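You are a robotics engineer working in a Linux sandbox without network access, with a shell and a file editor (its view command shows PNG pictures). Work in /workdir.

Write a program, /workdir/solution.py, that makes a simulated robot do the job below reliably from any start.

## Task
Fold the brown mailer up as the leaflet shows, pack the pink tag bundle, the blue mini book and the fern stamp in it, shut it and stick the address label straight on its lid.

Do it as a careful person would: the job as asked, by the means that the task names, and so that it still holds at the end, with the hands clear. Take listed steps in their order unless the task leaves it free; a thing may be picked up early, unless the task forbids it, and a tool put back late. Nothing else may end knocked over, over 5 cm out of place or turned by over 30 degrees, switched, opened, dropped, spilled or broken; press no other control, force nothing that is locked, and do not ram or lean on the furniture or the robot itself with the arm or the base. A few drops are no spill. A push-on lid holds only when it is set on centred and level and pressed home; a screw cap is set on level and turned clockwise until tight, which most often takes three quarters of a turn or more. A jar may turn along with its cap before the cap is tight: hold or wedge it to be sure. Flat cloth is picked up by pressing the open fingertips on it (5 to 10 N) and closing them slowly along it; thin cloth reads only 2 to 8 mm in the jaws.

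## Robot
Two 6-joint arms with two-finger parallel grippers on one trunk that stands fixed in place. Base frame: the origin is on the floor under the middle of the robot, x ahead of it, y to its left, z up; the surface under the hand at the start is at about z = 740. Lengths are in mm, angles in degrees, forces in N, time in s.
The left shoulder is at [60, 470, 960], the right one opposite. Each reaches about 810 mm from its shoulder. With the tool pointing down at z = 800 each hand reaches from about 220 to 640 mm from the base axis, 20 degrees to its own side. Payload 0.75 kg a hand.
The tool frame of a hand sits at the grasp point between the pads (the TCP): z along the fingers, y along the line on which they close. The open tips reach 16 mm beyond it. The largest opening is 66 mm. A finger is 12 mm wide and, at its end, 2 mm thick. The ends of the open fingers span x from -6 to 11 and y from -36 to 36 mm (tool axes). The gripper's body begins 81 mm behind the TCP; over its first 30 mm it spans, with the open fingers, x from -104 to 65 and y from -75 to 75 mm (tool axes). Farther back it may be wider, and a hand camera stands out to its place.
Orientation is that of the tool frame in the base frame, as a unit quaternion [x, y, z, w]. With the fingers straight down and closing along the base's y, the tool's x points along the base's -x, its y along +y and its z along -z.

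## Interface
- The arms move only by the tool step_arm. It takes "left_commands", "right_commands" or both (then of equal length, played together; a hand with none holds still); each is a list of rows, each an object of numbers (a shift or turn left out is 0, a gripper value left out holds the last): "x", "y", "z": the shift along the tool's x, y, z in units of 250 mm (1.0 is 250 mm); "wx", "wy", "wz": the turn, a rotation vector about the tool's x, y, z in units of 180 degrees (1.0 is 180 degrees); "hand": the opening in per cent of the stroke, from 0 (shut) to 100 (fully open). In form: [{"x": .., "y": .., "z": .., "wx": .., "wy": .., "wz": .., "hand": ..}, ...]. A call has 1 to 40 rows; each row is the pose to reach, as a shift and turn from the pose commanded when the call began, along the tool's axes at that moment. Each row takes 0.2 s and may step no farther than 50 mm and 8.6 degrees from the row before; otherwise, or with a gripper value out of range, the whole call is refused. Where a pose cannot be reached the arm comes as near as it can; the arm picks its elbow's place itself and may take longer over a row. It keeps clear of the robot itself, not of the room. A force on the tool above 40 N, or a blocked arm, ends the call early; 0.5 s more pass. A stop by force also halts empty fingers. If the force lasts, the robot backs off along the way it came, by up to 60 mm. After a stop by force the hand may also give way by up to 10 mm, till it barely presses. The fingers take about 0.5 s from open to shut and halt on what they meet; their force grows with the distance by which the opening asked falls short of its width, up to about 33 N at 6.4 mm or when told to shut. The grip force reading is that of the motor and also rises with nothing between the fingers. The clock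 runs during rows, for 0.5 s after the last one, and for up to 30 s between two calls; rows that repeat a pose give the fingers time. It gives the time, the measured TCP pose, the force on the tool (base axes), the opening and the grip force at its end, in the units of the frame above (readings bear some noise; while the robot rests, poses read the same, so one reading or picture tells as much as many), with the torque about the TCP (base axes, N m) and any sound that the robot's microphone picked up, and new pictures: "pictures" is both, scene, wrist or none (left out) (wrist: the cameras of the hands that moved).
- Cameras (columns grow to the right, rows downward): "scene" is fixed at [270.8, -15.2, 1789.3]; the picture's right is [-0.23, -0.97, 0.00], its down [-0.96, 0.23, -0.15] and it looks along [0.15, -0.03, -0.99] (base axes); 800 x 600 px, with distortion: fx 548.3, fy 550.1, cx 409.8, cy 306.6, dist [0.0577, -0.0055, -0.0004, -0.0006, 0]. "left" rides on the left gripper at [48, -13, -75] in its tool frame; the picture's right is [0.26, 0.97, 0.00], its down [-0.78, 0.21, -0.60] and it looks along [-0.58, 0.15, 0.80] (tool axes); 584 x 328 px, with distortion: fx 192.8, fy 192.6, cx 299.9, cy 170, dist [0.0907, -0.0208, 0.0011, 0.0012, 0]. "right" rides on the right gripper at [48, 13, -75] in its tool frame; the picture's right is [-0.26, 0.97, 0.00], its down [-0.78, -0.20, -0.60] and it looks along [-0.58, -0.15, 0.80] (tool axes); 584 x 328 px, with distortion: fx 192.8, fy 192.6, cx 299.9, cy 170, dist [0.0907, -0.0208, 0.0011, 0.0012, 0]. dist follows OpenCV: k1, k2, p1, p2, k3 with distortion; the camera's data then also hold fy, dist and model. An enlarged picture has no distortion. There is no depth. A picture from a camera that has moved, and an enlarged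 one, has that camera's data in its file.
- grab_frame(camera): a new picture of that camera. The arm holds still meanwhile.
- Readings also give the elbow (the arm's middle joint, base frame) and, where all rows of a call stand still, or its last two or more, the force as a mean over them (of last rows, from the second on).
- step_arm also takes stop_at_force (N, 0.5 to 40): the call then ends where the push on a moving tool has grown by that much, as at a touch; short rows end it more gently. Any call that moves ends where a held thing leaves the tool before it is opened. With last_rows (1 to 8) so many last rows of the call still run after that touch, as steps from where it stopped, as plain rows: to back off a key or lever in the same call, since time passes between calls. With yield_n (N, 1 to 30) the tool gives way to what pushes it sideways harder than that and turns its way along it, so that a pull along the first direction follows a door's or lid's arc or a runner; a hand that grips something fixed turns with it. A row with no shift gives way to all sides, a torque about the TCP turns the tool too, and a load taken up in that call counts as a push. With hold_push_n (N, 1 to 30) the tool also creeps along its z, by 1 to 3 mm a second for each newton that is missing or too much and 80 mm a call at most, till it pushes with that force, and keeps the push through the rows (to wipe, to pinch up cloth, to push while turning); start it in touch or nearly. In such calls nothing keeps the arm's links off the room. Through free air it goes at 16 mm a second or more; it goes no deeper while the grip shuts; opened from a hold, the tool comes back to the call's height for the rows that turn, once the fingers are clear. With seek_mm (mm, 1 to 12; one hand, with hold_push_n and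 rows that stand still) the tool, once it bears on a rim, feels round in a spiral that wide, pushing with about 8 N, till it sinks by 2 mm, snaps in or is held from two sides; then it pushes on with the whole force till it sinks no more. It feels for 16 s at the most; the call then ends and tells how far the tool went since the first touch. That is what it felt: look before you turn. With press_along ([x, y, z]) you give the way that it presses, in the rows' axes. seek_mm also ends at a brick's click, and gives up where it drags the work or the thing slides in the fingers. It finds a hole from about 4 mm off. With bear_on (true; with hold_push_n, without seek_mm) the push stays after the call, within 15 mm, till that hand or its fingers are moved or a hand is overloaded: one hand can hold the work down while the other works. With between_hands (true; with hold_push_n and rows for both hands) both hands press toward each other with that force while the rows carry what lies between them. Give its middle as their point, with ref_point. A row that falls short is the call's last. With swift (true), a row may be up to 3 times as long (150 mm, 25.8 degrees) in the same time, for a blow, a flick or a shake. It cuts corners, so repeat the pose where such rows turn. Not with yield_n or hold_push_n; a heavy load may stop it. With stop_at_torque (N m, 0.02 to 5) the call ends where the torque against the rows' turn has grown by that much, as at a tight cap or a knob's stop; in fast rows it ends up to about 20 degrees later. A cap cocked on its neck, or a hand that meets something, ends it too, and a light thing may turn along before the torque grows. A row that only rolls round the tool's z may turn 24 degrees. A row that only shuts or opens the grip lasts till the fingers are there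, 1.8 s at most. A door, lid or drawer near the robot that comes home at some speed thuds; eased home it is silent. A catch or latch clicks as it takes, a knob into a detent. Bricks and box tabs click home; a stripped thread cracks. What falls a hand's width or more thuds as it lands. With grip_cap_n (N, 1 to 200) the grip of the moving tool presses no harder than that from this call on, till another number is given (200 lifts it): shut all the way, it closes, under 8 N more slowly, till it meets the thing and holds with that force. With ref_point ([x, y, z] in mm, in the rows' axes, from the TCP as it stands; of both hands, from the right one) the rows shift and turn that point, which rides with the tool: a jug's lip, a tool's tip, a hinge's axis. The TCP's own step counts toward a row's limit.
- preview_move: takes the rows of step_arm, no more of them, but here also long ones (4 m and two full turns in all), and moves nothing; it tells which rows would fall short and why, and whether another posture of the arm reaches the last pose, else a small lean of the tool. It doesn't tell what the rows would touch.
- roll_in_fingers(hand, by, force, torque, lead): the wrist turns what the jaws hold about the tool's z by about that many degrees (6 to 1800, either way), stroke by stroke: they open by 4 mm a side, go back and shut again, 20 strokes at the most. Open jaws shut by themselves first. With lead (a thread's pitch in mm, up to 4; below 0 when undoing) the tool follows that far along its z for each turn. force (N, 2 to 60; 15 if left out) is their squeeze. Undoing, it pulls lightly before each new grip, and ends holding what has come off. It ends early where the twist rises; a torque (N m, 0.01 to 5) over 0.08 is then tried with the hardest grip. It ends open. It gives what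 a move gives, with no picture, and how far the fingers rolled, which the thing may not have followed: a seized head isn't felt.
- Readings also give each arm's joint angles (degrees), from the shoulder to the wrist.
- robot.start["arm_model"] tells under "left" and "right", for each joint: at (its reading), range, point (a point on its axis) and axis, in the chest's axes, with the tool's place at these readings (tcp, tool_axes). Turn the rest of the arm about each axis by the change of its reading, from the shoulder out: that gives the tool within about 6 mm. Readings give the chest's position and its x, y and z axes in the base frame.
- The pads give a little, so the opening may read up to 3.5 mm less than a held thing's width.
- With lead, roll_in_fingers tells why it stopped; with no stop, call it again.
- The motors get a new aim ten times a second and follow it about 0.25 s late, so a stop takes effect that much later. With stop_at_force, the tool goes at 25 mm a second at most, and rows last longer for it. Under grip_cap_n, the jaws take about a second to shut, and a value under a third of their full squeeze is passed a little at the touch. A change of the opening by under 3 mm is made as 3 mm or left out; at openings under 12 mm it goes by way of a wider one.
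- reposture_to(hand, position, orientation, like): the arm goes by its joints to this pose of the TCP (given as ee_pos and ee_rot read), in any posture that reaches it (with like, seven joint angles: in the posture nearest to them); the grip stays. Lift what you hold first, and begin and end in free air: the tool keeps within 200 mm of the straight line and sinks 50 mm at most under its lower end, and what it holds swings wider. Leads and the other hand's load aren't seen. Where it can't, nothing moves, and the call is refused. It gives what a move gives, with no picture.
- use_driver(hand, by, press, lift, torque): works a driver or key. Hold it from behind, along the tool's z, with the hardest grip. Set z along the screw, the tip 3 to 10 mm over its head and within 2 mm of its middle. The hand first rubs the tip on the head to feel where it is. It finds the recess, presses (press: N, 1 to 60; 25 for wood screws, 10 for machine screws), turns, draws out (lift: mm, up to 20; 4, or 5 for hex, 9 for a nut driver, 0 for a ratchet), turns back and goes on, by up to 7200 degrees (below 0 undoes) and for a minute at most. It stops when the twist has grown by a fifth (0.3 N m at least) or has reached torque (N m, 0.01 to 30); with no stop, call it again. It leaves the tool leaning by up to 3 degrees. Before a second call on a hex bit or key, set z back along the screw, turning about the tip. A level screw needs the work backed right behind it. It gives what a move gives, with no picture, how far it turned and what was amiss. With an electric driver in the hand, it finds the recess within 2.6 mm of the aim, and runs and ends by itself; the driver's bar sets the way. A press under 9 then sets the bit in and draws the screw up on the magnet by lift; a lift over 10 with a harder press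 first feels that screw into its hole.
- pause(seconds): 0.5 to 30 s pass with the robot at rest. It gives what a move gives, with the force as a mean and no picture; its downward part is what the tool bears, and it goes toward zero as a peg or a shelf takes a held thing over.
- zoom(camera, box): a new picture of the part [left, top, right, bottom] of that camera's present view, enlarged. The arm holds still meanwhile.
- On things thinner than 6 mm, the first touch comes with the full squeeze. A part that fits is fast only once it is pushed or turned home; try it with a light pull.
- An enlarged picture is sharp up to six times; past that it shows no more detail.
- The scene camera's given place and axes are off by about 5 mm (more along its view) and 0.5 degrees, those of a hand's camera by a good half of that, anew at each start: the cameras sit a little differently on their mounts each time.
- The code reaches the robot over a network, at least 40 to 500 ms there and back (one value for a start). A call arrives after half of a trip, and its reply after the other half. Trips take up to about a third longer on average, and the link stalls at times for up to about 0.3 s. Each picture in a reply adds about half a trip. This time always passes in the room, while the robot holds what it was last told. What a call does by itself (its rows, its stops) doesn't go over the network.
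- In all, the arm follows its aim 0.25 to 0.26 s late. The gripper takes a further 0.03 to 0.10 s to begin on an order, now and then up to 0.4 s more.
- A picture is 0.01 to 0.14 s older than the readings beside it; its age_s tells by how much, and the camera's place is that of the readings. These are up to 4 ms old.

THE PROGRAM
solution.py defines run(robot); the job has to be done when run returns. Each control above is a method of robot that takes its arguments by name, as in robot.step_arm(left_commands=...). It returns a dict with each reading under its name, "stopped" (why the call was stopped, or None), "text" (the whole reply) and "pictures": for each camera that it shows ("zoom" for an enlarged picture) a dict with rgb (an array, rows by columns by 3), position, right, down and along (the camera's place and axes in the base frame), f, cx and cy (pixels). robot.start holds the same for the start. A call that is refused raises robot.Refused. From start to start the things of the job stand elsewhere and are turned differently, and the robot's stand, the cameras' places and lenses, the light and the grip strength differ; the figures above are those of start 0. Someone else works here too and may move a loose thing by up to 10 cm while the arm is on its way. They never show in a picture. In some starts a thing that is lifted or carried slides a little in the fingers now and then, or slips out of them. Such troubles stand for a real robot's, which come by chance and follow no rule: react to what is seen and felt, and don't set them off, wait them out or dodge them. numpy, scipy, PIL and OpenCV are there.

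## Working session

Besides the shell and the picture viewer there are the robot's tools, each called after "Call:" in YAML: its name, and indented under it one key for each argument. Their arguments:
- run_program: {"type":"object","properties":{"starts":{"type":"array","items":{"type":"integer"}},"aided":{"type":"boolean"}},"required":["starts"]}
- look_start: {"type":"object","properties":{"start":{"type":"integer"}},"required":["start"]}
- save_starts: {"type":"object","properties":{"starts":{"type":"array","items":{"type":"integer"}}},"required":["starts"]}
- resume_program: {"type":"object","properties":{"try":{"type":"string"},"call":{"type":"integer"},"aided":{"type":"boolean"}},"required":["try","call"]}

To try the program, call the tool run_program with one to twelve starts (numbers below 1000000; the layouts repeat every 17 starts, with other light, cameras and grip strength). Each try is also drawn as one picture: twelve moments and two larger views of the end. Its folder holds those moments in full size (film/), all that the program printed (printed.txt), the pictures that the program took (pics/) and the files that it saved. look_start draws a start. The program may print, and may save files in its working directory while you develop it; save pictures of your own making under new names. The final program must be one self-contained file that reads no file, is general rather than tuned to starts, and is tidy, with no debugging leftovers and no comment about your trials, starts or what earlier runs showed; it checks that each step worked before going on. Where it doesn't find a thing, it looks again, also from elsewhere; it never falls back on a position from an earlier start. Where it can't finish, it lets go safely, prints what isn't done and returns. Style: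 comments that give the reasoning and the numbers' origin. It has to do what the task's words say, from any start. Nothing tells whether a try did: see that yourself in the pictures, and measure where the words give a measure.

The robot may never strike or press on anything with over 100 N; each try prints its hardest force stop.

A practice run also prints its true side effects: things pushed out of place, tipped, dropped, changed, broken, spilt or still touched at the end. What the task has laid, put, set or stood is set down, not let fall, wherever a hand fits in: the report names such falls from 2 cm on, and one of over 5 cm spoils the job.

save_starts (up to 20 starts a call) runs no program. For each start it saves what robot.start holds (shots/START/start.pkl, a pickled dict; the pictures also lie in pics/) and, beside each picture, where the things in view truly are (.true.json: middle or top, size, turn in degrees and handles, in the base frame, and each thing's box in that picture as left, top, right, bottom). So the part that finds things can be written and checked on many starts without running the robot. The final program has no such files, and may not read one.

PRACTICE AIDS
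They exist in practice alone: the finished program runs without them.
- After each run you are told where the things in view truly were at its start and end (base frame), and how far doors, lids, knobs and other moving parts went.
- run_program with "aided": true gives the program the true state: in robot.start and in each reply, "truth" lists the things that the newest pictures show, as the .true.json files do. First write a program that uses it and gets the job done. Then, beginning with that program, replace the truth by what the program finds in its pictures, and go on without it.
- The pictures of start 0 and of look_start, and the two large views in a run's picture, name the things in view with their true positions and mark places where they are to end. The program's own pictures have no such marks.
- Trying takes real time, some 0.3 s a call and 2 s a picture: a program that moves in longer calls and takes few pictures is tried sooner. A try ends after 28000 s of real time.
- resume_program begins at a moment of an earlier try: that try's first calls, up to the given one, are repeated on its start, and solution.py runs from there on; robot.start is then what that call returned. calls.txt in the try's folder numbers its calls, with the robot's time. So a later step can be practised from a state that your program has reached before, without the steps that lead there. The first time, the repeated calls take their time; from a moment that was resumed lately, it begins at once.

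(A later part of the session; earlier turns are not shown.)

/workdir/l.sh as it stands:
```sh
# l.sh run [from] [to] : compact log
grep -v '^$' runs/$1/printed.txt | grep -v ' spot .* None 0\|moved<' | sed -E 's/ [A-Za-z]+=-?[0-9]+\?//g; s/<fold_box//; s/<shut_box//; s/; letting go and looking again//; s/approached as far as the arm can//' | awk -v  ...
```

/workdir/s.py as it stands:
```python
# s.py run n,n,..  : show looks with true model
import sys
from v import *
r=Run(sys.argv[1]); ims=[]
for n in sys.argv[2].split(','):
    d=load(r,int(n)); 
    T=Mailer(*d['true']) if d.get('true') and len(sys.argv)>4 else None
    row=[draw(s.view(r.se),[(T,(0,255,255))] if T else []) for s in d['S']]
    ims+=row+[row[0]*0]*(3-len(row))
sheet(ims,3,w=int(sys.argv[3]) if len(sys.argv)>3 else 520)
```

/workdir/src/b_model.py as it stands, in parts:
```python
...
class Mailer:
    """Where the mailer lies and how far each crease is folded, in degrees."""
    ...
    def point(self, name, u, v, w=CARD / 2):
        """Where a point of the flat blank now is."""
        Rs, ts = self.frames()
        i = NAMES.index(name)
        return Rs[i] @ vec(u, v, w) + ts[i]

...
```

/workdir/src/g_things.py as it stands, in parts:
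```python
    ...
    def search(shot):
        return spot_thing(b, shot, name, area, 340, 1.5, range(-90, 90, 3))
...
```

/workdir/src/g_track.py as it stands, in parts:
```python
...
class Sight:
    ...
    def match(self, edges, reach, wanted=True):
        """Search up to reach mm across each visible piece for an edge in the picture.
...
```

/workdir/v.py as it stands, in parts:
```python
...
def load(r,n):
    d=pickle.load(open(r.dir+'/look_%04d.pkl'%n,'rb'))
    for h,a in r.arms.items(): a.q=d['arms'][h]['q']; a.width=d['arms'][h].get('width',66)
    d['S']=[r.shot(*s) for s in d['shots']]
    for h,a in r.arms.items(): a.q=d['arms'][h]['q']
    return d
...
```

View /workdir/runs/066_start35/film.png

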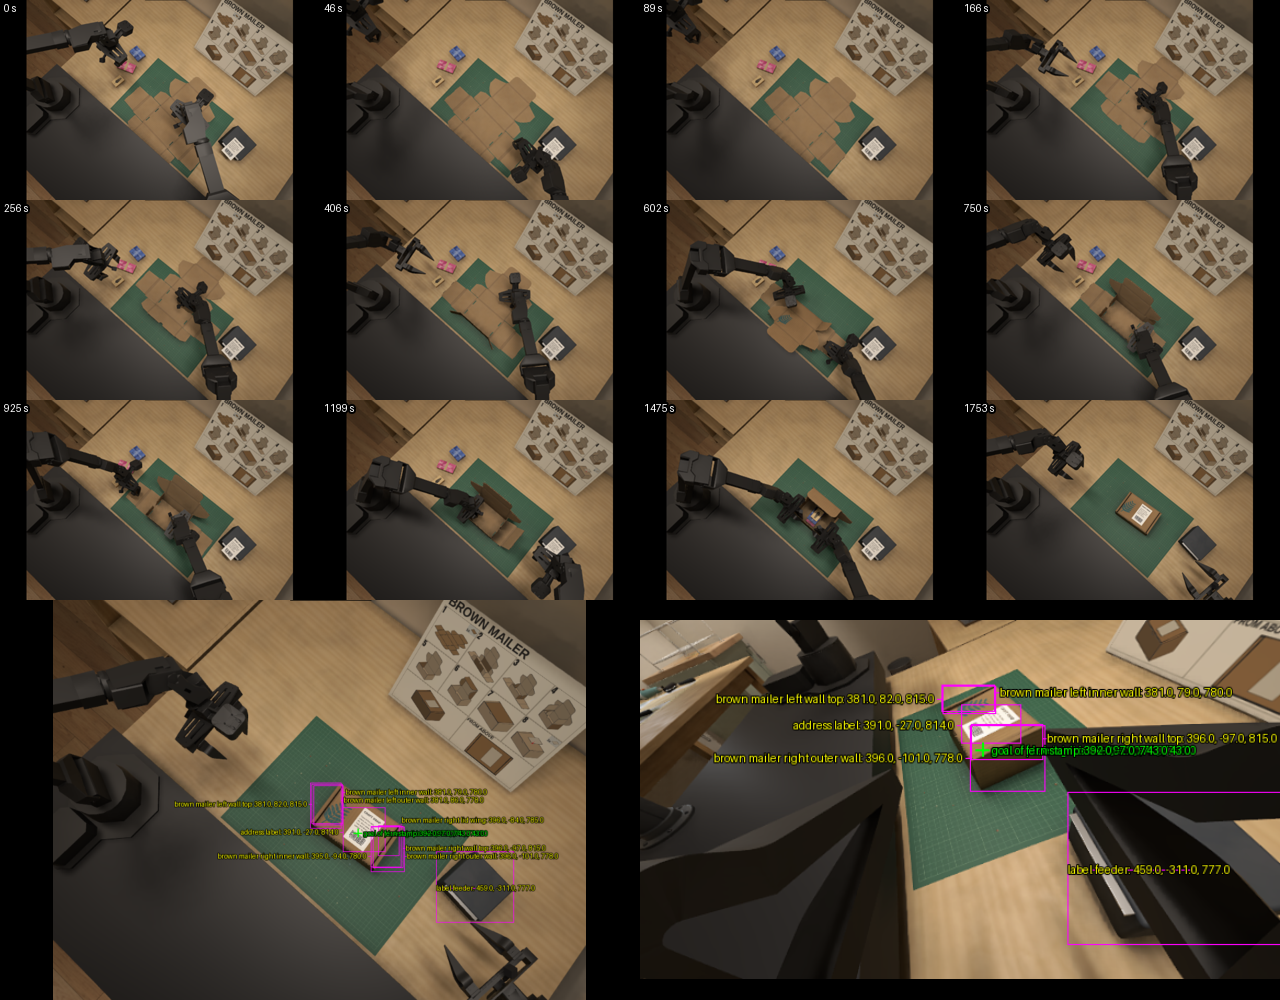

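```bash
cd /workdir && cat > t80.py <<'EOF'
import re,glob,sys
for d in sorted(glob.glob('runs/%s_start*'%sys.argv[1])):
    L=[l for l in open(d+'/trace.txt') if ' hook:' in l]
    res=[re.sub(r' [A-Za-z]+=-?\d+\?','',l) for l in open(d+'/printed.txt') if re.match(r'\d+ \d+s hook<',l)]
    groups=[]; first=L[0].split()[1]
    for l in L:
        if l.split()[1]==first: groups.append([])
        groups[-1].append(l)
    for g,r in zip(groups,res):
        f=lambda l,k:[float(x) for x in re.search(k+r' \[([^\]]*)\]',l).group(1).split()]
        kind=r.split()[2].split('<')[1][:8]; arm=g[0].split()[2]
        ax=0 if kind=='raise_fr' else 1; sg=-1 if ax==0 or arm=='r' else 1
        key={'raise_fr':'F','raise_ba':'w'+arm.upper(),'build_si':'i'+arm.upper()}[kind]
        m=re.search(' '+key+r'=(-?\d+)',r)
        print(d[-2:],kind[-2:],arm,'z0 %.1f'%f(g[1],'miss')[2],'push',' '.join('%.1f/%.1f'%(sg*f(l,'miss')[ax],f(l,'miss')[2]) for l in g[2:6]),'->',m and m.group(1),re.search('@[^ ]*',r).group(0))
EOF
python3 t80.py 066
```

```text
34 fr l z0 -0.9 push -0.7/-0.7 -4.3/0.2 -4.3/-1.7 -5.1/-1.3 -> 2 @420,-27,-1.1
34 fr l z0 -1.0 push -1.3/-0.7 -6.9/-1.7 -7.4/-1.7 -7.2/-1.8 -> 21 @427,-28,-2.1
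34 ba l z0 0.1 push -0.2/0.1 0.6/-2.6 0.6/-1.9 0.8/-2.1 -> None @335,-28,0.9
34 si l z0 0.1 push -0.7/0.1 -0.7/-1.2 -0.4/-0.7 -0.3/-1.4 -> 15 @334,-31,-2.1
34 si r z0 0.7 push 0.4/0.8 -0.0/-1.5 0.2/-2.9 0.1/-1.8 -> 16 @338,27,-0.1
35 fr l z0 -1.2 push -1.0/-0.8 -1.8/-1.5 -1.4/-2.0 -1.3/-2.3 -> 6 @418,19,-1.0
35 fr l z0 -0.5 push -2.1/-1.0 -1.8/-0.6 -1.9/-0.2 -2.3/-0.4 -> 26 @419,21,-2.0
35 ba l z0 -1.2 push -0.4/-1.0 0.0/-3.8 -0.1/-3.3 0.1/-3.2 -> None @328,36,-2.0
35 si l z0 -0.9 push -0.4/-0.2 -0.2/-0.9 -0.2/-1.1 -0.2/-1.0 -> 16 @343,14,-0.0
35 si r z0 0.1 push 0.5/0.9 1.5/-3.1 1.4/-2.8 1.9/-2.5 -> 18 @337,30,-0.0
36 fr l z0 0.6 push -1.9/-0.3 -1.5/1.6 -1.6/0.9 -1.5/0.3 -> 6 @413,-6,0.2
36 fr l z0 0.1 push -3.3/-0.3 -3.4/-1.9 -3.6/-0.9 -3.7/-1.1 -> 23 @414,-5,0.2
36 ba l z0 -1.0 push -0.7/-1.0 0.1/-1.5 0.1/-1.9 0.2/-2.8 -> None @327,35,0.2
36 si l z0 -0.5 push -0.6/0.0 -0.7/-3.2 -0.5/-2.6 -0.5/-1.8 -> 19 @338,7,1.2
36 si r z0 -0.1 push -1.4/-0.4 -0.5/-2.6 -0.6/-1.6 -0.5/-1.7 -> 16 @343,80,0.2
37 fr l z0 -1.1 push -0.1/-0.6 0.8/-4.8 0.8/-5.0 0.9/-4.2 -> 7 @415,-26,0.8
37 fr l z0 -0.4 push -2.8/-0.2 -2.4/0.0 -2.7/0.8 -3.4/0.7 -> 28 @415,-26,0.8
37 ba l z0 -0.6 push -0.2/0.2 0.2/-2.1 0.2/-2.3 0.4/-2.6 -> None @323,-30,-0.2
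37 si l z0 0.0 push 1.4/0.1 1.9/-2.5 2.2/-1.6 2.9/-2.6 -> 17 @334,-24,-2.2
37 si r z0 0.7 push 0.0/0.8 0.2/-0.9 0.1/-0.8 0.5/-1.2 -> 15 @344,26,-1.2
38 fr l z0 -0.7 push -0.4/-0.5 -0.3/-1.5 -0.4/-2.1 -0.2/-1.3 -> 7 @411,-16,1.3
38 fr l z0 -1.0 push -3.1/-0.0 -2.5/0.1 -2.4/-1.4 -3.1/-0.7 -> 27 @410,-16,0.3
38 ba l z0 -0.4 push -1.1/0.5 -1.5/-1.6 -1.3/-4.8 -1.1/-2.5 -> None @320,-32,0.3
38 si l z0 0.4 push -0.6/0.3 -0.5/-2.3 -0.6/-3.4 -0.6/-1.9 -> 17 @344,-65,0.3
38 si r z0 -0.6 push -2.1/-0.1 -1.2/-1.3 -1.1/-1.5 -1.1/-1.5 -> 16 @343,23,0.3
39 fr l z0 -0.4 push -0.9/-0.2 0.1/-2.3 0.2/-3.4 0.4/-3.6 -> 6 @408,-13,2.0
39 fr l z0 -0.5 push -2.6/-0.1 -2.2/-1.7 -2.4/-1.9 -2.4/-0.7 -> 26 @409,-12,2.0
39 ba l z0 -0.2 push -2.0/0.2 -1.1/-3.2 -1.2/-3.6 -1.1/-4.0 -> None @324,32,2.0
39 si l z0 -0.0 push -0.1/0.4 0.4/-1.8 0.6/-2.2 0.7/-1.3 -> 3 @339,2,0.0
39 si l z0 0.3 push -1.0/0.7 -0.4/-1.6 -0.3/-1.4 -0.4/0.1 -> 6 @339,2,1.0
39 si l z0 0.5 push 2.7/0.6 -4.0/-0.0 -4.1/0.4 -4.3/-1.0 -> 7 @338,2,1.0
39 si l z0 0.8 push -4.3/0.4 -4.0/1.1 -4.9/1.1 -4.9/1.9 -> 7 @338,2,1.0
39 si l z0 0.3 push -3.6/0.5 -9.2/1.6 -9.7/2.2 -10.1/2.6 -> 7 @336,2,2.0
39 si l z0 0.5 push -4.7/0.7 -8.2/2.5 -8.4/2.0 -9.0/2.1 -> 7 @335,2,2.0
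40 fr l z0 -1.4 push -0.5/-0.3 0.4/-3.0 0.3/-2.7 0.5/-2.9 -> 19 @413,40,0.9
40 ba l z0 0.2 push -1.0/0.3 -0.1/-3.5 -0.2/-4.4 -0.2/-3.8 -> None @329,36,0.9
40 si l z0 0.2 push -0.2/0.6 0.3/-2.7 0.6/-4.0 0.9/-2.9 -> 17 @344,30,0.9
40 si r z0 -0.6 push -1.7/-0.4 -1.5/-1.5 -1.2/-2.3 -0.8/-1.8 -> 16 @345,28,-0.1
43 fr l z0 -0.4 push -1.2/-0.1 -0.8/-2.6 -1.3/-2.6 -1.3/-2.6 -> None @415,-79,-0.8
43 fr l z0 -1.1 push -1.1/-0.4 -0.7/-2.7 -0.6/-2.8 -0.2/-3.4 -> 26 @416,-79,-1.8
43 ba r z0 -0.1 push -0.8/0.8 -0.2/-1.6 -0.3/-1.1 -0.3/-0.6 -> None @327,-83,2.2
43 si l z0 -0.3 push -1.2/0.2 0.1/-4.1 -0.3/-3.3 0.4/-3.8 -> 21 @329,-117,1.2
44 fr l z0 0.7 push -0.5/1.1 -6.1/-0.1 -6.0/-1.2 -5.9/-0.6 -> 6 @418,-3,-1.9
44 fr l z0 0.5 push -2.5/1.1 -8.2/4.5 -9.0/4.2 -8.8/4.0 -> 23 @424,-1,-1.9
44 ba l z0 -0.1 push 0.7/0.2 1.1/-3.4 0.7/-3.3 1.2/-3.9 -> None @327,34,1.1
44 si l z0 0.7 push 0.8/0.7 1.1/-1.7 0.9/-2.5 1.2/-2.5 -> 18 @344,34,0.1
44 si r z0 0.8 push -0.1/0.5 0.2/-1.6 0.4/-1.8 0.4/-1.2 -> 17 @345,26,0.1
45 fr l z0 0.6 push -1.0/-0.4 -1.4/-1.1 -3.2/-1.3 -3.2/-1.0 -> None @416,41,-0.9
45 fr l z0 -0.1 push -1.3/-0.2 -0.2/-2.1 -0.4/-1.5 -0.2/-2.0 -> 7 @417,40,-0.9
45 fr l z0 -0.3 push -4.8/-0.4 -4.7/-0.6 -5.3/-0.7 -6.0/-0.4 -> 24 @418,40,-1.9
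45 ba l z0 -0.6 push 0.6/-0.1 1.6/-2.0 1.3/-3.2 1.4/-3.6 -> None @324,39,0.1
45 si l z0 0.3 push 1.7/1.0 2.5/-0.2 2.9/-0.8 2.7/0.1 -> 19 @334,52,0.1
45 si r z0 -0.3 push -1.1/0.4 -0.2/-3.1 -0.0/-2.8 0.2/-2.3 -> 16 @330,35,1.1
46 fr l z0 0.1 push -1.0/1.1 -0.1/-2.3 -0.1/-1.7 -0.1/-1.5 -> 19 @413,-4,0.6
46 ba l z0 0.1 push -0.9/0.4 0.0/-2.7 -0.2/-2.9 0.1/-3.1 -> None @323,-29,0.6
46 si l z0 1.1 push 0.4/1.0 0.7/-1.2 0.8/-3.1 1.3/-2.6 -> 18 @342,-34,0.6
46 si r z0 0.7 push 0.8/0.7 0.9/-2.4 1.2/-2.6 1.7/-3.4 -> 22 @341,38,-0.4
48 fr l z0 -0.6 push -0.8/-0.1 -0.1/-2.7 -0.2/-3.3 0.2/-2.8 -> 17 @416,-8,-1.3
48 ba l z0 -0.4 push -1.3/0.4 -1.8/-0.1 -2.0/-0.5 -2.3/1.1 -> None @324,36,-0.3
48 si l z0 -0.1 push 0.3/0.2 1.0/-2.0 0.6/-2.1 1.1/-2.4 -> None @336,-4,-2.3
48 si r z0 1.1 push -0.6/1.0 0.1/-2.9 0.1/-3.8 0.5/-3.7 -> 18 @339,78,-0.3
```

```bash
cd /workdir && for s in 34 35 36 37 38 40 44 45 46 48; do echo == $s; grep -E 'shut_lid|shut_box' runs/066_start$s/printed.txt | grep -v 'FAILED\|fold_' | tail -n +2 | sed -E 's/ (F|B)e[LR]=[0-9?-]+//g; s/ [oti][LR]=[0-9?-]+//g; s/<shut_box//; s/.(front|back) ear .[^,}]*,? ?//g; s/ q .*//; s/ w[LR]=[0-9?-]+//g' | cut -c1-140; done; sh l.sh 066_start34 695 725 150 | sed -E 's/ (F|B)e[LR]=[0-9?-]+//g; s/ [oti][LR]=[0-9?-]+//g';  sh l.sh 066_start36 765 795 150 | sed -E 's/ (F|B)e[LR]=[0-9?-]+//g; s/ [oti][LR]=[0-9?-]+//g'
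```

```text
== 34
830 1453s shut_box: F=91 B=90 lid=-6 flap=60? @364,-18,-1.1 | err 0.0 0.0 -0.3 {'back': 2}
835 1460s moved<steady<shut_lid: F=90 B=89 flap=59 @364,-18,-1.1 | err 0.6 0.0 -0.5 {'back': 3}
843 1479s shut_lid: F=90 B=90 lid=66 flap=105 @365,-17,-1.1 | err 0.7 -1.0 -0.1 {'flap': 4, 'back': 2}
854 1497s shut_lid: F=91 B=91 lid=87 flap=106? @363,-18,-1.1 | err -0.3 -0.6 -0.6 
== 35
870 1523s shut_box: F=91 B=91 lid=-7 flap=60? @372,-11,-1.0 | err -0.6 0.6 0.7 {'lid': 6}
876 1532s moved<steady<shut_lid: F=90 B=90 flap=59 @372,-11,-1.0 | err -0.1 1.5 0.8 
886 1553s shut_lid: F=90 B=90 lid=62 flap=105 @385,-12,2.0 | err 0.6 0.3 0.3 {'back': 2}
897 1569s shut_box: F=91 B=91 lid=29 flap=64? @384,-13,2.0 | err 0.5 1.1 0.2 {'lid': 4}
904 1580s moved<steady<shut_lid: F=89 B=91 lid=34 flap=64 @384,-13,2.0 tilt 1 | err 1.0 2.3 0.2 
913 1597s shut_lid: F=91 B=90 lid=66 flap=104 @388,-11,4.0 | err 1.2 0.7 0.2 {'flap': -6, 'lid': 18, 'back': 2}
924 1616s shut_lid: F=91 B=91 lid=87 flap=88? @388,-11,4.0 | err 0.6 0.8 0.3 {}
== 36
888 1525s shut_box: F=91 B=90 lid=-6 flap=62? @370,-21,0.2 | err 0.5 0.9 0.1 
893 1532s moved<steady<shut_lid: F=90 B=90 flap=60 @370,-21,0.2 | err 1.1 1.2 -0.1 
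903 1552s shut_lid: F=89 B=90 lid=64 flap=105 @384,-22,3.2 | err 0.3 1.1 -0.0 
914 1571s shut_lid: F=90 B=92 lid=86 flap=88? @382,-23,3.2 | err -0.6 0.7 -0.5 
== 37
819 1483s shut_box: F=91 B=90 lid=-6 flap=60? @366,-21,-1.2 | err -0.3 0.6 0.7 
827 1494s moved<steady<shut_lid: F=90 B=89 flap=59 @366,-21,-1.2 | err 0.5 0.4 0.7 {'back': 2}
836 1514s shut_lid: F=91 B=90 lid=64 flap=105 @369,-21,0.8 | err 1.3 0.3 -0.0 {'back': 2}
847 1531s shut_box: F=91 B=91 lid=59 flap=107? @369,-21,0.8 | err -0.4 0.7 0.1 {'wing R': 17, 'lid': 4, 'wing L': 21}
855 1543s moved<steady<shut_lid: F=89 B=91 lid=64 flap=105 @369,-21,0.8 | err -0.5 0.4 0.1 {'wing L': 21}
867 1564s shut_lid: F=89 B=91 lid=66 flap=64 @388,-20,2.8 | err -2.2 -0.1 0.6 {'wing R': 17, 'wing L': 23}
878 1581s shut_box: F=91 B=92 lid=33 flap=65? @387,-21,2.8 | err -0.1 1.5 0.5 {'lid': 4}
885 1593s moved<steady<shut_lid: F=89 B=91 lid=38 flap=64 @387,-21,2.8 | err 0.6 1.3 0.2 
894 1611s shut_lid: F=92 B=90 lid=66 flap=105 @388,-20,3.8 | err 1.8 0.3 0.0 {'front': -4, 'back': 3, 'lid': 18}
905 1630s shut_lid: F=91 B=91 lid=88 flap=85? @388,-20,3.8 | err 0.4 0.6 0.0 {'front': -2}
== 38
836 1559s shut_box: F=91 B=90 lid=-6 flap=63? @364,-22,0.3 | err 0.3 -0.8 -0.6 
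844 1570s moved<steady<shut_lid: F=90 B=90 flap=62 @364,-22,0.3 | err 0.6 -0.2 -0.6 {'lid': -4, 'back': 3}
854 1592s shut_lid: F=90 B=91 lid=65 flap=105 @368,-21,1.3 | err 1.2 -0.6 -0.1 {'flap': -138, 'back': 2}
865 1609s shut_box: F=90 B=92 lid=60 flap=110? @368,-21,1.3 | err -0.7 -0.7 0.1 {'wing L': 22}
870 1621s moved<steady<shut_lid: F=89 B=91 lid=65 flap=105 @368,-21,1.3 | err -0.7 -0.9 0.1 {'wing L': 24}
880 1640s shut_lid: F=91 B=89 lid=69 flap=103 @368,-21,2.3 | err 1.9 -0.6 -0.5 {'flap': 6, 'wing L': 23, 'back': 2}
891 1659s shut_lid: F=91 B=91 lid=87 flap=87? @368,-21,2.3 | err -0.1 -0.5 -0.4 {'wing L': 23}
== 40
806 1412s shut_box: F=91 B=90 lid=-6 flap=61? @365,-19,-0.1 | err -0.2 0.7 0.2 {}
813 1421s moved<steady<shut_lid: F=90 B=89 flap=59 @365,-19,-0.1 | err 0.4 0.4 0.1 {'back': 2, }
823 1442s shut_lid: F=89 B=90 lid=63 flap=105 @375,-21,1.9 | err 0.7 0.7 0.3 {'lid': 21, 'flap': -5}
834 1460s shut_lid: F=90 B=92 lid=86 flap=94? @375,-21,1.9 | err -0.6 0.5 0.2 {'lid': 4, }
== 44
882 1679s shut_box: F=91 B=90 lid=-6 flap=61? @366,-23,0.1 | err -0.5 1.0 -0.4 
890 1690s moved<steady<shut_lid: F=90 B=90 flap=60 @366,-23,0.1 | err 0.0 0.9 -0.5 
900 1711s shut_lid: F=91 B=90 lid=64 flap=105 @367,-22,0.1 | err 0.6 -0.2 0.1 {'lid': 20}
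911 1731s shut_lid: F=91 B=92 lid=87 flap=87? @367,-22,0.1 | err -0.8 0.1 0.2 
== 45
858 1560s shut_box: F=90 B=90 lid=-6 flap=62? @362,-15,0.1 | err -0.1 -1.4 -0.7 {}
863 1568s moved<steady<shut_lid: F=90 B=89 flap=61 @362,-15,0.1 | err 0.2 -1.4 -0.7 {}
872 1587s shut_lid: F=91 B=90 lid=62 flap=105 @371,-15,2.1 | err 1.4 -1.5 -1.0 {'back': 2, }
883 1606s shut_lid: F=91 B=91 lid=87 flap=105? @370,-16,1.1 | err 0.2 -0.7 0.2 {}
== 46
804 1696s shut_box: F=90 B=90 lid=-6 flap=63? @364,-22,-1.4 | err -0.1 -1.5 -0.6 {'lid': 4}
810 1707s moved<steady<shut_lid: F=89 B=89 flap=62 @364,-22,-1.4 | err 0.5 -1.3 -0.6 
821 1733s shut_lid: F=89 B=90 lid=64 flap=105 @373,-20,1.6 | err 1.0 -1.6 -0.7 {'front': 2, 'lid': 18}
832 1755s shut_lid: F=90 B=92 lid=86 flap=90? @370,-24,1.6 | err -0.2 -0.5 -0.9 
== 48
793 1596s shut_box: F=90 B=90 lid=-6 flap=59? @362,-21,-0.3 | err -0.1 -0.2 -0.0 {'lid': 5}
801 1608s moved<steady<shut_lid: F=89 B=89 flap=59 @362,-21,-0.3 | err 0.7 -0.4 -0.1 
813 1634s shut_lid: F=89 B=90 lid=64 flap=105 @372,-20,1.7 | err 1.0 -0.8 0.6 {'flap': -147, 'back': 2}
824 1652s shut_box: F=90 B=91 lid=57 flap=107? @372,-20,1.7 | err 0.4 -0.3 0.6 {'wing R': 22, 'lid': 4, 'wing L': 6}
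832 1666s moved<steady<shut_lid: F=89 B=91 lid=62 flap=106 @372,-20,1.7 | err 0.7 -0.2 0.6 {'wing L': 7}
840 1684s shut_lid: F=89 B=90 lid=67 flap=104 @375,-19,3.7 | err 1.3 -0.0 0.1 {'flap': -5, 'wing R': 21, 'lid': 16, 'wing L': 6, 'back': 2}
851 1705s shut_lid: F=91 B=91 lid=88 flap=87? @375,-19,3.7 | err 1.0 0.0 0.2 {'wing L': 5}
700 spot blue mini book l 0.73 (array([572., 326., 748.]), 27) ('err', array([-2., -4.,  0.]), 0)
  706 grip 0.0 miss [-2.3  1.2 -4.3]
  FAILED at 706 pack:1825>held:1824
the blue mini book is not between the jaws
714 1250s : F=90 B=89 @365,-18,-0.1 | err -0.8 -0.0 -0.4  q 0.88
719 spot blue mini book l 0.72 (array([632., 354., 748.]), 27) ('err', array([ 0., -2.,  0.]), 1)
772 spot fern stamp l 0.51 (array([334., 388., 748.]), -90) ('err', array([-2.,  3., -0.]), 0)
  777 grip 0.3 miss [-2.1 -1.8  0.6]
  FAILED at 777 pack:1825>held:1824
the fern stamp is not between the jaws
785 1347s : F=90 B=89 wL=2 @371,-21,0.2 | err -0.4 1.0 0.1  q 0.9
790 spot fern stamp l 0.53 (array([354., 308., 748.]), -90) ('err', array([-0., -1.,  0.]), -1)
```

```bash
cd /workdir && grep 'hook' runs/066_start39/trace.txt | awk '$1>=448 && $1<=480' | cut -c1-100 | sed 's/ w 66.0//; s/hook:....//'; echo; grep 'hook' runs/066_start40/trace.txt | tail -44 | head -22 | cut -c1-100 | sed 's/ w 66.0//; s/hook:....//'; cat > t81.py <<'EOF'
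import pickle,glob,sys
from v import *
for d in sorted(glob.glob('runs/066_start*')):
    out=[]
    for f in sorted(glob.glob(d+'/look_*.pkl')):
        k=pickle.load(open(f,'rb'))
        if k['kind']=='track' and k['where'].startswith('hook'):
            n=k['loose'][0]; e={'fro':(-134,40),'win':(200,145.2),'inn':(-10,243.4)}[n[:3]]; s=-1 if n[-1]=='R' else 1
            out.append('%s %.1f/%.1f'%(n[0]+n[-1],*[Mailer(*k[w]).point(n,e[0],s*e[1])[2]-740 for w in('seen','true')]))
    print(d[-2:],*out,sep=' | ')
EOF
python3 t81.py; grep 'shut_lid' runs/066_start3[56]/trace.txt | cut -d: -f2- | cut -c1-110
```

```text
450  l tip [-11. 217.  19.] miss [-1.5 -0.6 -1. ] F [ 2. -0.  2.]
454  l tip [-12. 219.  12.] miss [-1.7  1.3 -0. ] F [-1.  3. 13.] w 65.6
455  l tip [-12. 213.  13.] miss [-2.2 -0.1  0.4] F [-5. 13.  8.] | r tip [-10. -47.
456  l tip [-12. 212.  15.] miss [-2.1  0.4 -1.8] F [ 1. 12. -5.]
457  l tip [-13. 212.  18.] miss [-2.7  0.6 -2.2] F [ 0. 12. -4.]
458  l tip [-12. 212.  23.] miss [-2.5  0.7 -1.3] F [-1. 11. -4.]
459  l tip [-12. 211.  27.] miss [-2.2  0.2 -0.6] F [-0. 10. -4.]
460  l tip [-12. 210.  31.] miss [-1.6  0.6 -0.8] F [-1. 11. -4.]
461  l tip [-13. 209.  34.] miss [-2.5  0.7 -1.4] F [-0. 11. -2.]
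462  l tip [-12. 208.  38.] miss [-2.5  0.7 -0.7] F [-1. 11. -3.]
463  l tip [-12. 206.  43.] miss [-1.8  0.7  0. ] F [-1. 11. -2.]
464  l tip [-13. 205.  45.] miss [-2.6  1.4 -1.2] F [-2. 11. -2.]
465  l tip [-13. 204.  48.] miss [-2.7  1.8 -1.7] F [-1. 11. -1.]
466  l tip [-13. 202.  51.] miss [-2.9  1.9 -2. ] F [-1. 10. -1.]
467  l tip [-12. 200.  55.] miss [-2.4  1.8 -1. ] F [-1. 10. -0.]
468  l tip [-18. 186.  60.] miss [-8.1 -9.2  1.3] F [-1.  1. -4.]
469  l tip [-18. 184.  62.] miss [-8.5 -8.8  0.2] F [-1.  1. -5.]
470  l tip [-18. 183.  64.] miss [-8.2 -7.7 -0.4] F [-1.  1. -5.]
471  l tip [-18. 182.  67.] miss [-7.7 -5.9 -0.6] F [-1.  1. -5.]
472  l tip [-17. 179.  68.] miss [-7.2 -5.5 -1.3] F [-1.  2. -4.]
473  l tip [-17. 177.  70.] miss [-6.8 -4.9 -1.6] F [-0.  1. -4.]
474  l tip [ -9. 229. 112.] miss [ 0.8  1.6 -0. ] F [-1. -0. -4.] | r tip [-10. -48.

445  l tip [-13. 219.  20.] miss [-3.   0.9 -0.3] F [-2.  1.  2.] w 65.8
449  l tip [-11. 219.  13.] miss [-1.5  1.3  0.2] F [-2.  4. 17.] w 65.8
450  l tip [-10. 213.  13.] miss [-0.2 -0.2  0.6] F [-4. 14. 12.] w 66.1 | r tip [-11. -50.
451  l tip [-11. 212.  14.] miss [-0.6  0.3 -2.7] F [ 3. 13. -4.] w 66.1
452  l tip [-11. 212.  16.] miss [-0.7  0.6 -4. ] F [ 3. 14. -6.] w 66.1
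453  l tip [-10. 212.  21.] miss [-0.2  0.9 -2.9] F [ 2. 13. -5.] w 66.1
454  l tip [-10. 211.  26.] miss [ 0.3  1.1 -1.7] F [ 1. 12. -3.] w 66.1
455  l tip [-10. 211.  31.] miss [-0.4  1.1 -1.1] F [ 1. 11. -3.] w 66.1
456  l tip [-10. 210.  34.] miss [-0.1  1.7 -1.9] F [-1. 11. -3.] w 66.1
457  l tip [-10. 208.  39.] miss [ 0.3  0.9 -0.3] F [ 0. 12. -2.] w 66.1
458  l tip [-11. 207.  42.] miss [-0.5  1.3 -0.9] F [ 0. 11. -2.] w 66.1
459  l tip [-10. 205.  45.] miss [ 0.2  1.2 -0.8] F [-1. 13.  1.] w 66.1
460  l tip [-10. 204.  49.] miss [-0.3  1.4 -0.7] F [-1. 11. -2.] w 66.1
461  l tip [-10. 201.  53.] miss [-0.   1.2  0.4] F [ 1.  9. -0.] w 66.1
462  l tip [-10. 199.  56.] miss [-0.3  1.   0.3] F [-0. 10.  0.] w 66.1
463  l tip [-10. 196.  60.] miss [-0.1  0.7  1. ] F [ 0.  9. -0.] w 66.1
464  l tip [-10. 195.  62.] miss [-0.2  1.4 -0.1] F [ 0. 11.  3.] w 66.1
465  l tip [-10. 191.  65.] miss [-0.3  0.7  0.5] F [-0. 10.  2.] w 66.1
466  l tip [-10. 189.  68.] miss [-0.4  1.5  0.2] F [-1.  9.  2.] w 66.1
467  l tip [-10. 186.  70.] miss [-0.1  1.   0.7] F [1. 9. 3.] w 66.1
468  l tip [-11. 182.  73.] miss [-0.7  0.6  0.7] F [-1.  7.  2.] w 66.1
469  l tip [ -9. 229. 113.] miss [1.4 1.7 0.5] F [ 1.  0. -5.] w 65.8 | r tip [-11. -51.   
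34 | ft 5.6/4.6 | ft 26.8/27.2 | wL 13.1/16.7 | iL 18.7/18.6 | iR 20.1/19.8
35 | ft 9.4/8.7 | ft 33.2/33.1 | wL 12.9/16.2 | iL 18.8/20.1 | iR 21.3/22.1
36 | ft 10.0/8.7 | ft 29.8/29.3 | wL 13.5/17.7 | iL 23.7/24.0 | iR 19.4/20.1
37 | ft 11.1/10.7 | ft 34.6/35.6 | wL 14.3/17.3 | iL 20.0/20.5 | iR 20.2/19.9
38 | ft 11.2/10.7 | ft 33.7/34.3 | wL 10.2/14.2 | iL 20.9/21.6 | iR 20.1/20.2
39 | ft 9.4/8.8 | ft 33.0/33.1 | wL 10.5/13.4 | iL 5.1/3.7 | iL 9.3/9.1 | iL 11.4/11.1 | iL 11.3/11.1 | iL 11.8/11.8 | iL 12.6/12.0
40 | ft 25.7/25.4 | wL 10.1/13.5 | iL 20.6/21.0 | iR 18.5/18.8
43 | ft 5.6/2.5 | ft 34.3/33.5 | wR 12.7/14.9 | iL 26.0/27.4
44 | ft 9.4/8.7 | ft 29.3/29.6 | wL 9.8/14.7 | iL 22.2/22.5 | iR 21.0/21.8
45 | ft 3.2/2.5 | ft 12.2/10.9 | ft 31.4/31.4 | wL 12.7/15.7 | iL 23.6/23.6 | iR 18.4/20.0
46 | ft 26.6/25.4 | wL 10.3/13.8 | iL 21.7/22.1 | iR 25.4/26.4
48 | ft 24.1/23.2 | wL 13.0/17.0 | iL 17.3/16.7 | iR 22.8/22.5
878 shut_lid:1926 r tip [ 45. -25. 233.] miss [-2.3  0.3 -0.2] F [-10.  -8.  -2.] w 52.0
880 shut_lid:1928 r tip [-28. -21. 128.] miss [-1.1  4.3  1.4] F [-1. -1.  5.] w 54.7
885 shut_lid:1932 r tip [-35. -26. 115.] miss [12.9 -1.  10.6] F [-2. -3.  3.] w 65.9
906 shut_lid:1926 r tip [-17. -25. 195.] miss [-2.   0.2 -1.1] F [-4. -5. -0.] w 54.6
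908 shut_lid:1928 r tip [-32. -23. 125.] miss [-2.3  1.6  0.6] F [ 1. -0.  4.] w 54.1
912 shut_lid:1932 r tip [-41. -26. 106.] miss [ 9.4 -1.3  3.5] F [-2. -3.  2.] w 66.0
914 shut_lid:1936 r tip [-61. -27.  75.] miss [ 9.  -2.4  2.4] F [2. 1. 4.] w 65.9
915 shut_lid:1937 r tip [-62. -28.  71.] miss [ 7.4 -3.1  1.3] F [ 1. -1. 14.] w 65.7
895 shut_lid:1926 r tip [ 48. -24. 234.] miss [-0.9  1.4  0.5] F [-4. -4. -1.] w 51.8
897 shut_lid:1928 r tip [-32. -22. 128.] miss [-2.4  3.   2.9] F [ 0. -0.  5.] w 54.2
902 shut_lid:1932 r tip [-38. -26. 112.] miss [11.6 -0.9  8.4] F [-3. -3.  2.] w 66.1
904 shut_lid:1936 r tip [-60. -26.  79.] miss [10.1 -0.7  6. ] F [2. 2. 4.] w 66.1
905 shut_lid:1937 r tip [-63. -29.  70.] miss [ 6.4 -4.3  0.2] F [-1. -2.  9.] w 66.1
```

```bash
cd /workdir && python3 s.py 066_start35 876,886,897 500 && grep -E '^(87[0-9]|88[0-9]) ' runs/066_start35/trace.txt | cut -c1-130; sed -n '876,890p' runs/066_start35/calls.txt | cut -c1-200
```

```text
872 steady:1334 l tip [-24.  90.  86.] miss [-1.8 -0.6  0.6] F [-5.  4.  2.] w 40.0
873 settle:587 l tip [-22.  91.  85.] miss [-0.2 -0.1 -0.1] F [-4.  5.  1.] w 40.0
874 steady:1336 l tip [-21.  93.  75.] miss [ 0.6  2.1 -2.3] F [-1. -1. 14.] w 40.1
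878 shut_lid:1926 r tip [ 45. -25. 233.] miss [-2.3  0.3 -0.2] F [-10.  -8.  -2.] w 52.0
879 settle:587 r tip [ 48. -25. 233.] miss [ 0.2  0.3 -0.1] F [-8. -6. -2.] w 52.0
880 shut_lid:1928 r tip [-28. -21. 128.] miss [-1.1  4.3  1.4] F [-1. -1.  5.] w 54.7
881 settle:587 r tip [-30. -22. 127.] miss [-2.3  2.9  0.3] F [4. 6. 0.] w 54.2
882 settle:587 r tip [-30. -24. 126.] miss [-2.5  1.5 -0.3] F [ 3.  6. -0.] w 54.3
883 settle:587 r tip [-29. -24. 127.] miss [-1.6  0.6  0.4] F [ 2.  8. -1.] w 54.2
885 shut_lid:1932 r tip [-35. -26. 115.] miss [12.9 -1.  10.6] F [-2. -3.  3.] w 65.9
887 let_go:1228 r tip [-42. -24. 123.] miss [ 7.2 -1.5  8.4] F [ 0.  1. -2.] w 65.7
888 ungrip:1209 r tip [-41. -24. 123.] miss [ 8.2 -1.8  8.5] F [-0.  0. -2.] w 65.7
889 leave:1200 r tip [ -75. -290.  237.] miss [ 1.8 -2.4  1.5] F [4. 2. 1.] w 65.6
876 1532.5 s zoom
877 1535.1 s reposture_to
878 1538.3 s step_arm
879 1539.2 s step_arm
880 1544.4 s step_arm
881 1545.7 s step_arm
882 1546.6 s step_arm
883 1547.4 s step_arm
884 1549.4 s step_arm
885 1553.1 s step_arm
886 1553.2 s zoom
887 1554.4 s step_arm
888 1555.6 s step_arm
889 1559.2 s step_arm
890 1562.9 s step_arm
```

View /workdir/view/g.png

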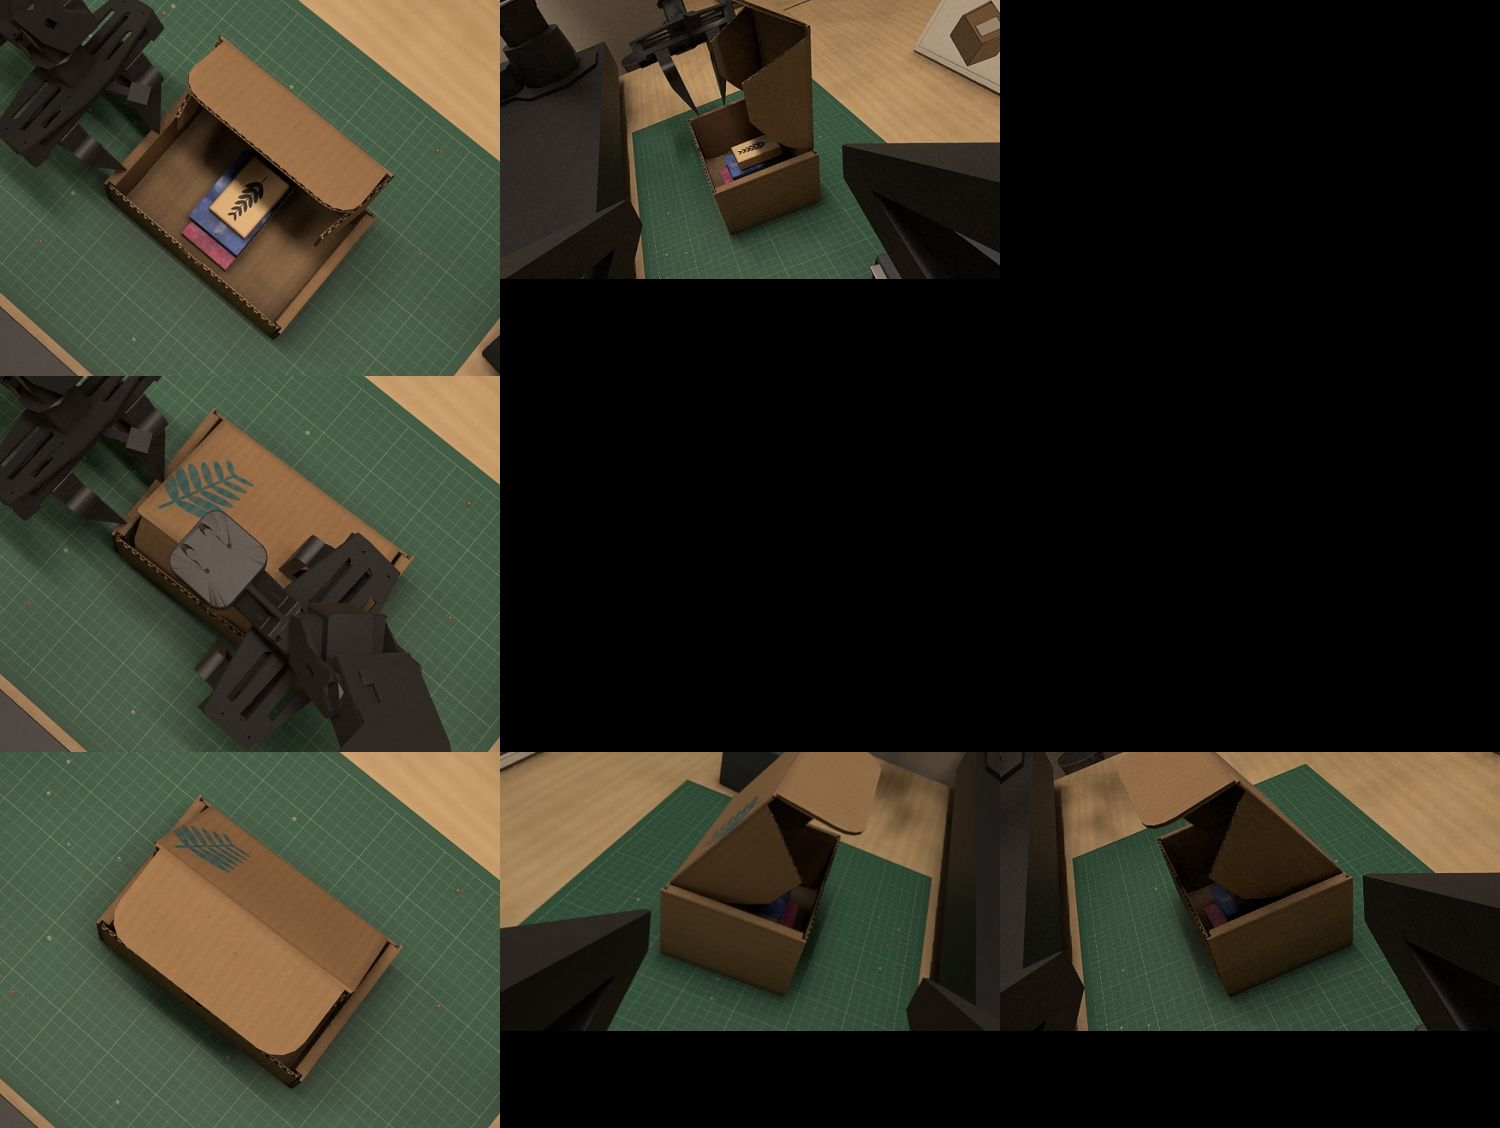

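```bash
cd /workdir && cat dry.py; cat x1.py; cat v.py | head -40
```

```text
from v import *
class Link:
    class Refused(Exception): pass
    def __init__(s,k): s.start=pickle.load(open(f'shots/{k}/start.pkl','rb'))
def body(w):
    P=[(x,y,z) for z in(-81,-96,-111) for x in(-22,0,22) for y in np.arange(-75,76,12.5)]
    P+=[(x,y,z) for x in(-104,-90,-75,-60,-40) for y in(-28,0,28) for z in(-81,-111)]+[(x,y,z) for x in(35,65) for y in(-28,0,28) for z in(-66,-95)]
    P+=[(38*cosd(a),38*sind(a),z) for a in range(0,360,45) for z in range(-260,-119,20)]
    for sg in(1,-1): P+=[(x,sg*(w/2+y),z) for x,y,z in((-17,25,-46),(36,25,-46),(-17,25,-70),(36,25,-70))]
    return np.array(P,float)
GRID={n:np.array([(u,v,1.5) for u in np.arange(-140,325,5.) for v in np.arange(-250,251,5.) if FLAT[flat_cell(u,v)]==i]+[p for p in RIM_POINT[RIM_PANEL==i]]) for i,n in enumerate(NAMES)}
from scipy.spatial import cKDTree
class Dry(Bench):
    def __init__(s,k,M,offs=None,things=None):
        Bench.__init__(s,Link(k)); s.mailer=M; s.things=things or {}; s.low={}; s.watchfor=()
        if offs is not None: s.left.offsets,s.right.offsets=offs
    def rec(s,k,v):
        f=sys._getframe(2); 
        while f.f_code.co_name in('move','leave','enter','swing','release'): f=f.f_back
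        if v<s.low.get(k,(1e9,))[0]: s.low[k]=(v,'%s:%d'%(f.f_code.co_name,f.f_lineno))
    def move(s,paths,step=25,partly=False,**o):
        rows=s.plan(paths,max(step,20),partly)
        if s.watchfor:
            Rs,ts=s.mailer.frames(); tree=cKDTree(np.vstack([GRID[n]@Rs[NAMES.index(n)].T+ts[NAMES.index(n)] for n in s.watchfor]))
        for a,rr in rows.items():
            for q,a.opening,a.push in rr:
                a.q=a.aim=q; s.rec('head',a.headroom(q)); s.rec('marg',a.margin(q))
                if s.watchfor:
                    p,R=a.chain(q+a.offsets)[2:]; s.rec('card',tree.query(p+body(a.opening*.66)@R.T)[0].min())
            a.width=max(a.opening*.66,5)
        if o.get('grip_cap_n')==30: s.clicks+=2
    def swing(s,arm,tip,R,later=()):
        r,q=arm.posture_for([(tip,R),*later]); s.rec('marg',r+1)
        if r<-2: raise Failed('reach')
        arm.q=arm.aim=q
    def repose(s,arm,q): arm.q=arm.aim=q
    def settle(s,*a,**k): return 0
    def wait(s,t): pass
    def look(s,e=None): s.mailer=s.mailer.copy(e)
    def moved(s): pass
    def place(s,*a): pass
def trial(f,M,offs=None,watch=(),k=1):
    b=Dry(k,M.copy(),offs); b.watchfor=watch
    try: f(b)
    except Failed as e: b.low['marg']=(-9,str(e))
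    return b.low
class NoSite:
    def __init__(s,*a,**k): s.goal=None
def table(name,f,folds,xs=(305,320,335,350,365),ys=(-40,0,50),yaws=(-4,4),offs=None,watch=()):
    print(name)
    for y in ys:
        cells=[]
        for x in xs:
            L=[trial(f,Mailer(x,y,w,folds),offs,watch) for w in yaws]
            cells.append('/'.join('%3.0f'%min(l.get(k,(99,))[0] for l in L) for k in('marg','head')+(('card',) if watch else ())))
        print('  y%4d  '%y+'   '.join(cells),L[0].get('card',('',''))[1])
import v as _v; _v.Site=NoSite
def headroom(a,q):
    P=body(a.opening*.66); points=np.vstack([p+P@R.T for _,_,p,R in (a.chain(q),a.chain(q+a.offsets))])
    return outside(points[:,::2]-PLATFORM).min()
Arm.headroom=headroom
real_swing=Robot.swing
def swing(s,arm,tip,R,later=()):
    rating,q=arm.posture_for([(tip,R),*later])
    if rating<3:
        print('rating',round(rating,1),arm.side,caller(),short(s.mailer) if s.mailer else '')
        if rating<0:
          for q in arm.postures(tip,R):
            print('  from',q.round())
            for k in range(len(later)):
                r=arm.room(q,later[:k+1]); qq=q
                for p in later[:k+1]:
                    for part in (.25,.5,.75,1):
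                        a,Ra=arm.pose(qq); qq2=arm.solve(a+(p[0]-a)*part,turn(turn_of(p[1]@Ra.T)*part)@Ra,qq)
                        if qq2 is None: break
                        qq=qq2
                print('    ',k,round(r),qq.round())
    return real_swing(s,arm,tip,R,later)
Robot.swing=swing
real_slide=Bench.slide
def slide(s,g):
    print('slide',caller(),g.x,g.y); real_slide(s,g)
Bench.slide=slide
real_plan=Robot.plan
def plan(s,*a):
    try: return real_plan(s,*a)
    except Failed as e: print(e); raise
Robot.plan=plan
real_curl=curl_strip
def curl_strip(b,arm):
    real_curl(b,arm); b.mailer.folds["front"]=84 if arm.sign>0 else 89; b.mailer.folds['back']=82 if arm.sign>0 else 89
import glob,pickle,json,sys,time,os
exec(''.join(open(f).read() for f in sorted(glob.glob('src/*.py'))))
from util import grid,loadpic
np.set_printoptions(precision=1,suppress=True,linewidth=200)
class Run:
    def __init__(s,name):
        s.dir=glob.glob('runs/'+name)[0]; s.k=int(s.dir.split('start')[1]); s.looks=sorted(glob.glob(s.dir+'/look_*.pkl'))
        s.files=sorted(glob.glob(s.dir+'/pics/*.png'),key=lambda f:(int(f.split('/')[-1].split('_')[0]),f))
        n0=s.files[0].split('/')[-1].split('_')[0]; s.files=[f for f in s.files if f.split('/')[-1].split('_')[0]!=n0]
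        st=pickle.load(open(f'shots/{s.k%17}/start.pkl','rb'))
        if os.path.exists(f'shots/{s.k}/start.pkl'): st=pickle.load(open(f'shots/{s.k}/start.pkl','rb'))
        s.start=st; s.arms={h:Arm(h,st) for h in('left','right')}; d=pickle.load(open(s.looks[-1],'rb')); s.se=d['scene_error']; s.OFF=d['OFF']
        for h,a in s.arms.items(): a.offsets,a.mount=d['arms'][h]['offsets'],d['arms'][h]['mount']
    def shot(s,name,side=None,q=None):
        p=loadpic((s.files[name][:-4]) if isinstance(name,int) else s.dir+'/pics/'+name)
        if side is None and isinstance(name,str) and name.split('_')[1] in s.arms: side=name.split('_')[1]
        if not side: return Shot(p)
        a=s.arms[side]
        if q is None:
            p0=s.start['pictures'][side]; tcp,R=a.tool; off=R.T@(p0['position']-tcp); Q=R.T@np.column_stack([p0['right'],p0['down'],p0['along']])
            R=Rot.from_matrix(np.column_stack([p['right'],p['down'],p['along']])@Q.T).as_matrix(); o=a.offsets; a.offsets=o*0
            q=max(a.postures(p['position']-R@off+R@TIP,R),key=lambda q:q[4]); a.offsets=o
        a.q=q; return Shot(p,a)
def draw(view,M,scale=1,extra=()):
    im=cv2.resize(view.rgb[:,:,::-1],None,fx=scale,fy=scale,interpolation=cv2.INTER_CUBIC).copy()
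    for Mk,c in ([(M,(0,255,255))] if isinstance(M,Mailer) else M):
        fr=Mk.frames(); P=rim_points(fr,view.eye,np.arange(len(RIM_PANEL)))[0]; s=1.-covered(fr,view.eye,P)
        for p in view.pixel(P[(s>0.985)&((P-view.eye)@view.R[:,2]>10)]): cv2.circle(im,tuple(int(x) for x in (p+.5)*scale),1,c,-1)
    for P in extra: cv2.circle(im,tuple(int(x) for x in (view.pixel(P)+.5)*scale),3,(0,0,255),1)
    return im
def load(r,n):
    d=pickle.load(open(r.dir+'/look_%04d.pkl'%n,'rb'))
    for h,a in r.arms.items(): a.q=d['arms'][h]['q']; a.width=d['arms'][h].get('width',66)
    d['S']=[r.shot(*s) for s in d['shots']]
    for h,a in r.arms.items(): a.q=d['arms'][h]['q']
    return d
def sheet(ims,cols,f='view/g.png',w=640):
    ims=[cv2.resize(i,(w,int(i.shape[0]*w/i.shape[1])),interpolation=cv2.INTER_AREA) for i in ims]; h=max(i.shape[0] for i in ims)
    ims=[np.pad(i,((0,h-i.shape[0]),(0,0),(0,0))) for i in ims]; ims+=[ims[0]*0]*(-len(ims)%cols)
    cv2.imwrite(f,np.vstack([np.hstack(ims[i:i+cols]) for i in range(0,len(ims),cols)]))
```

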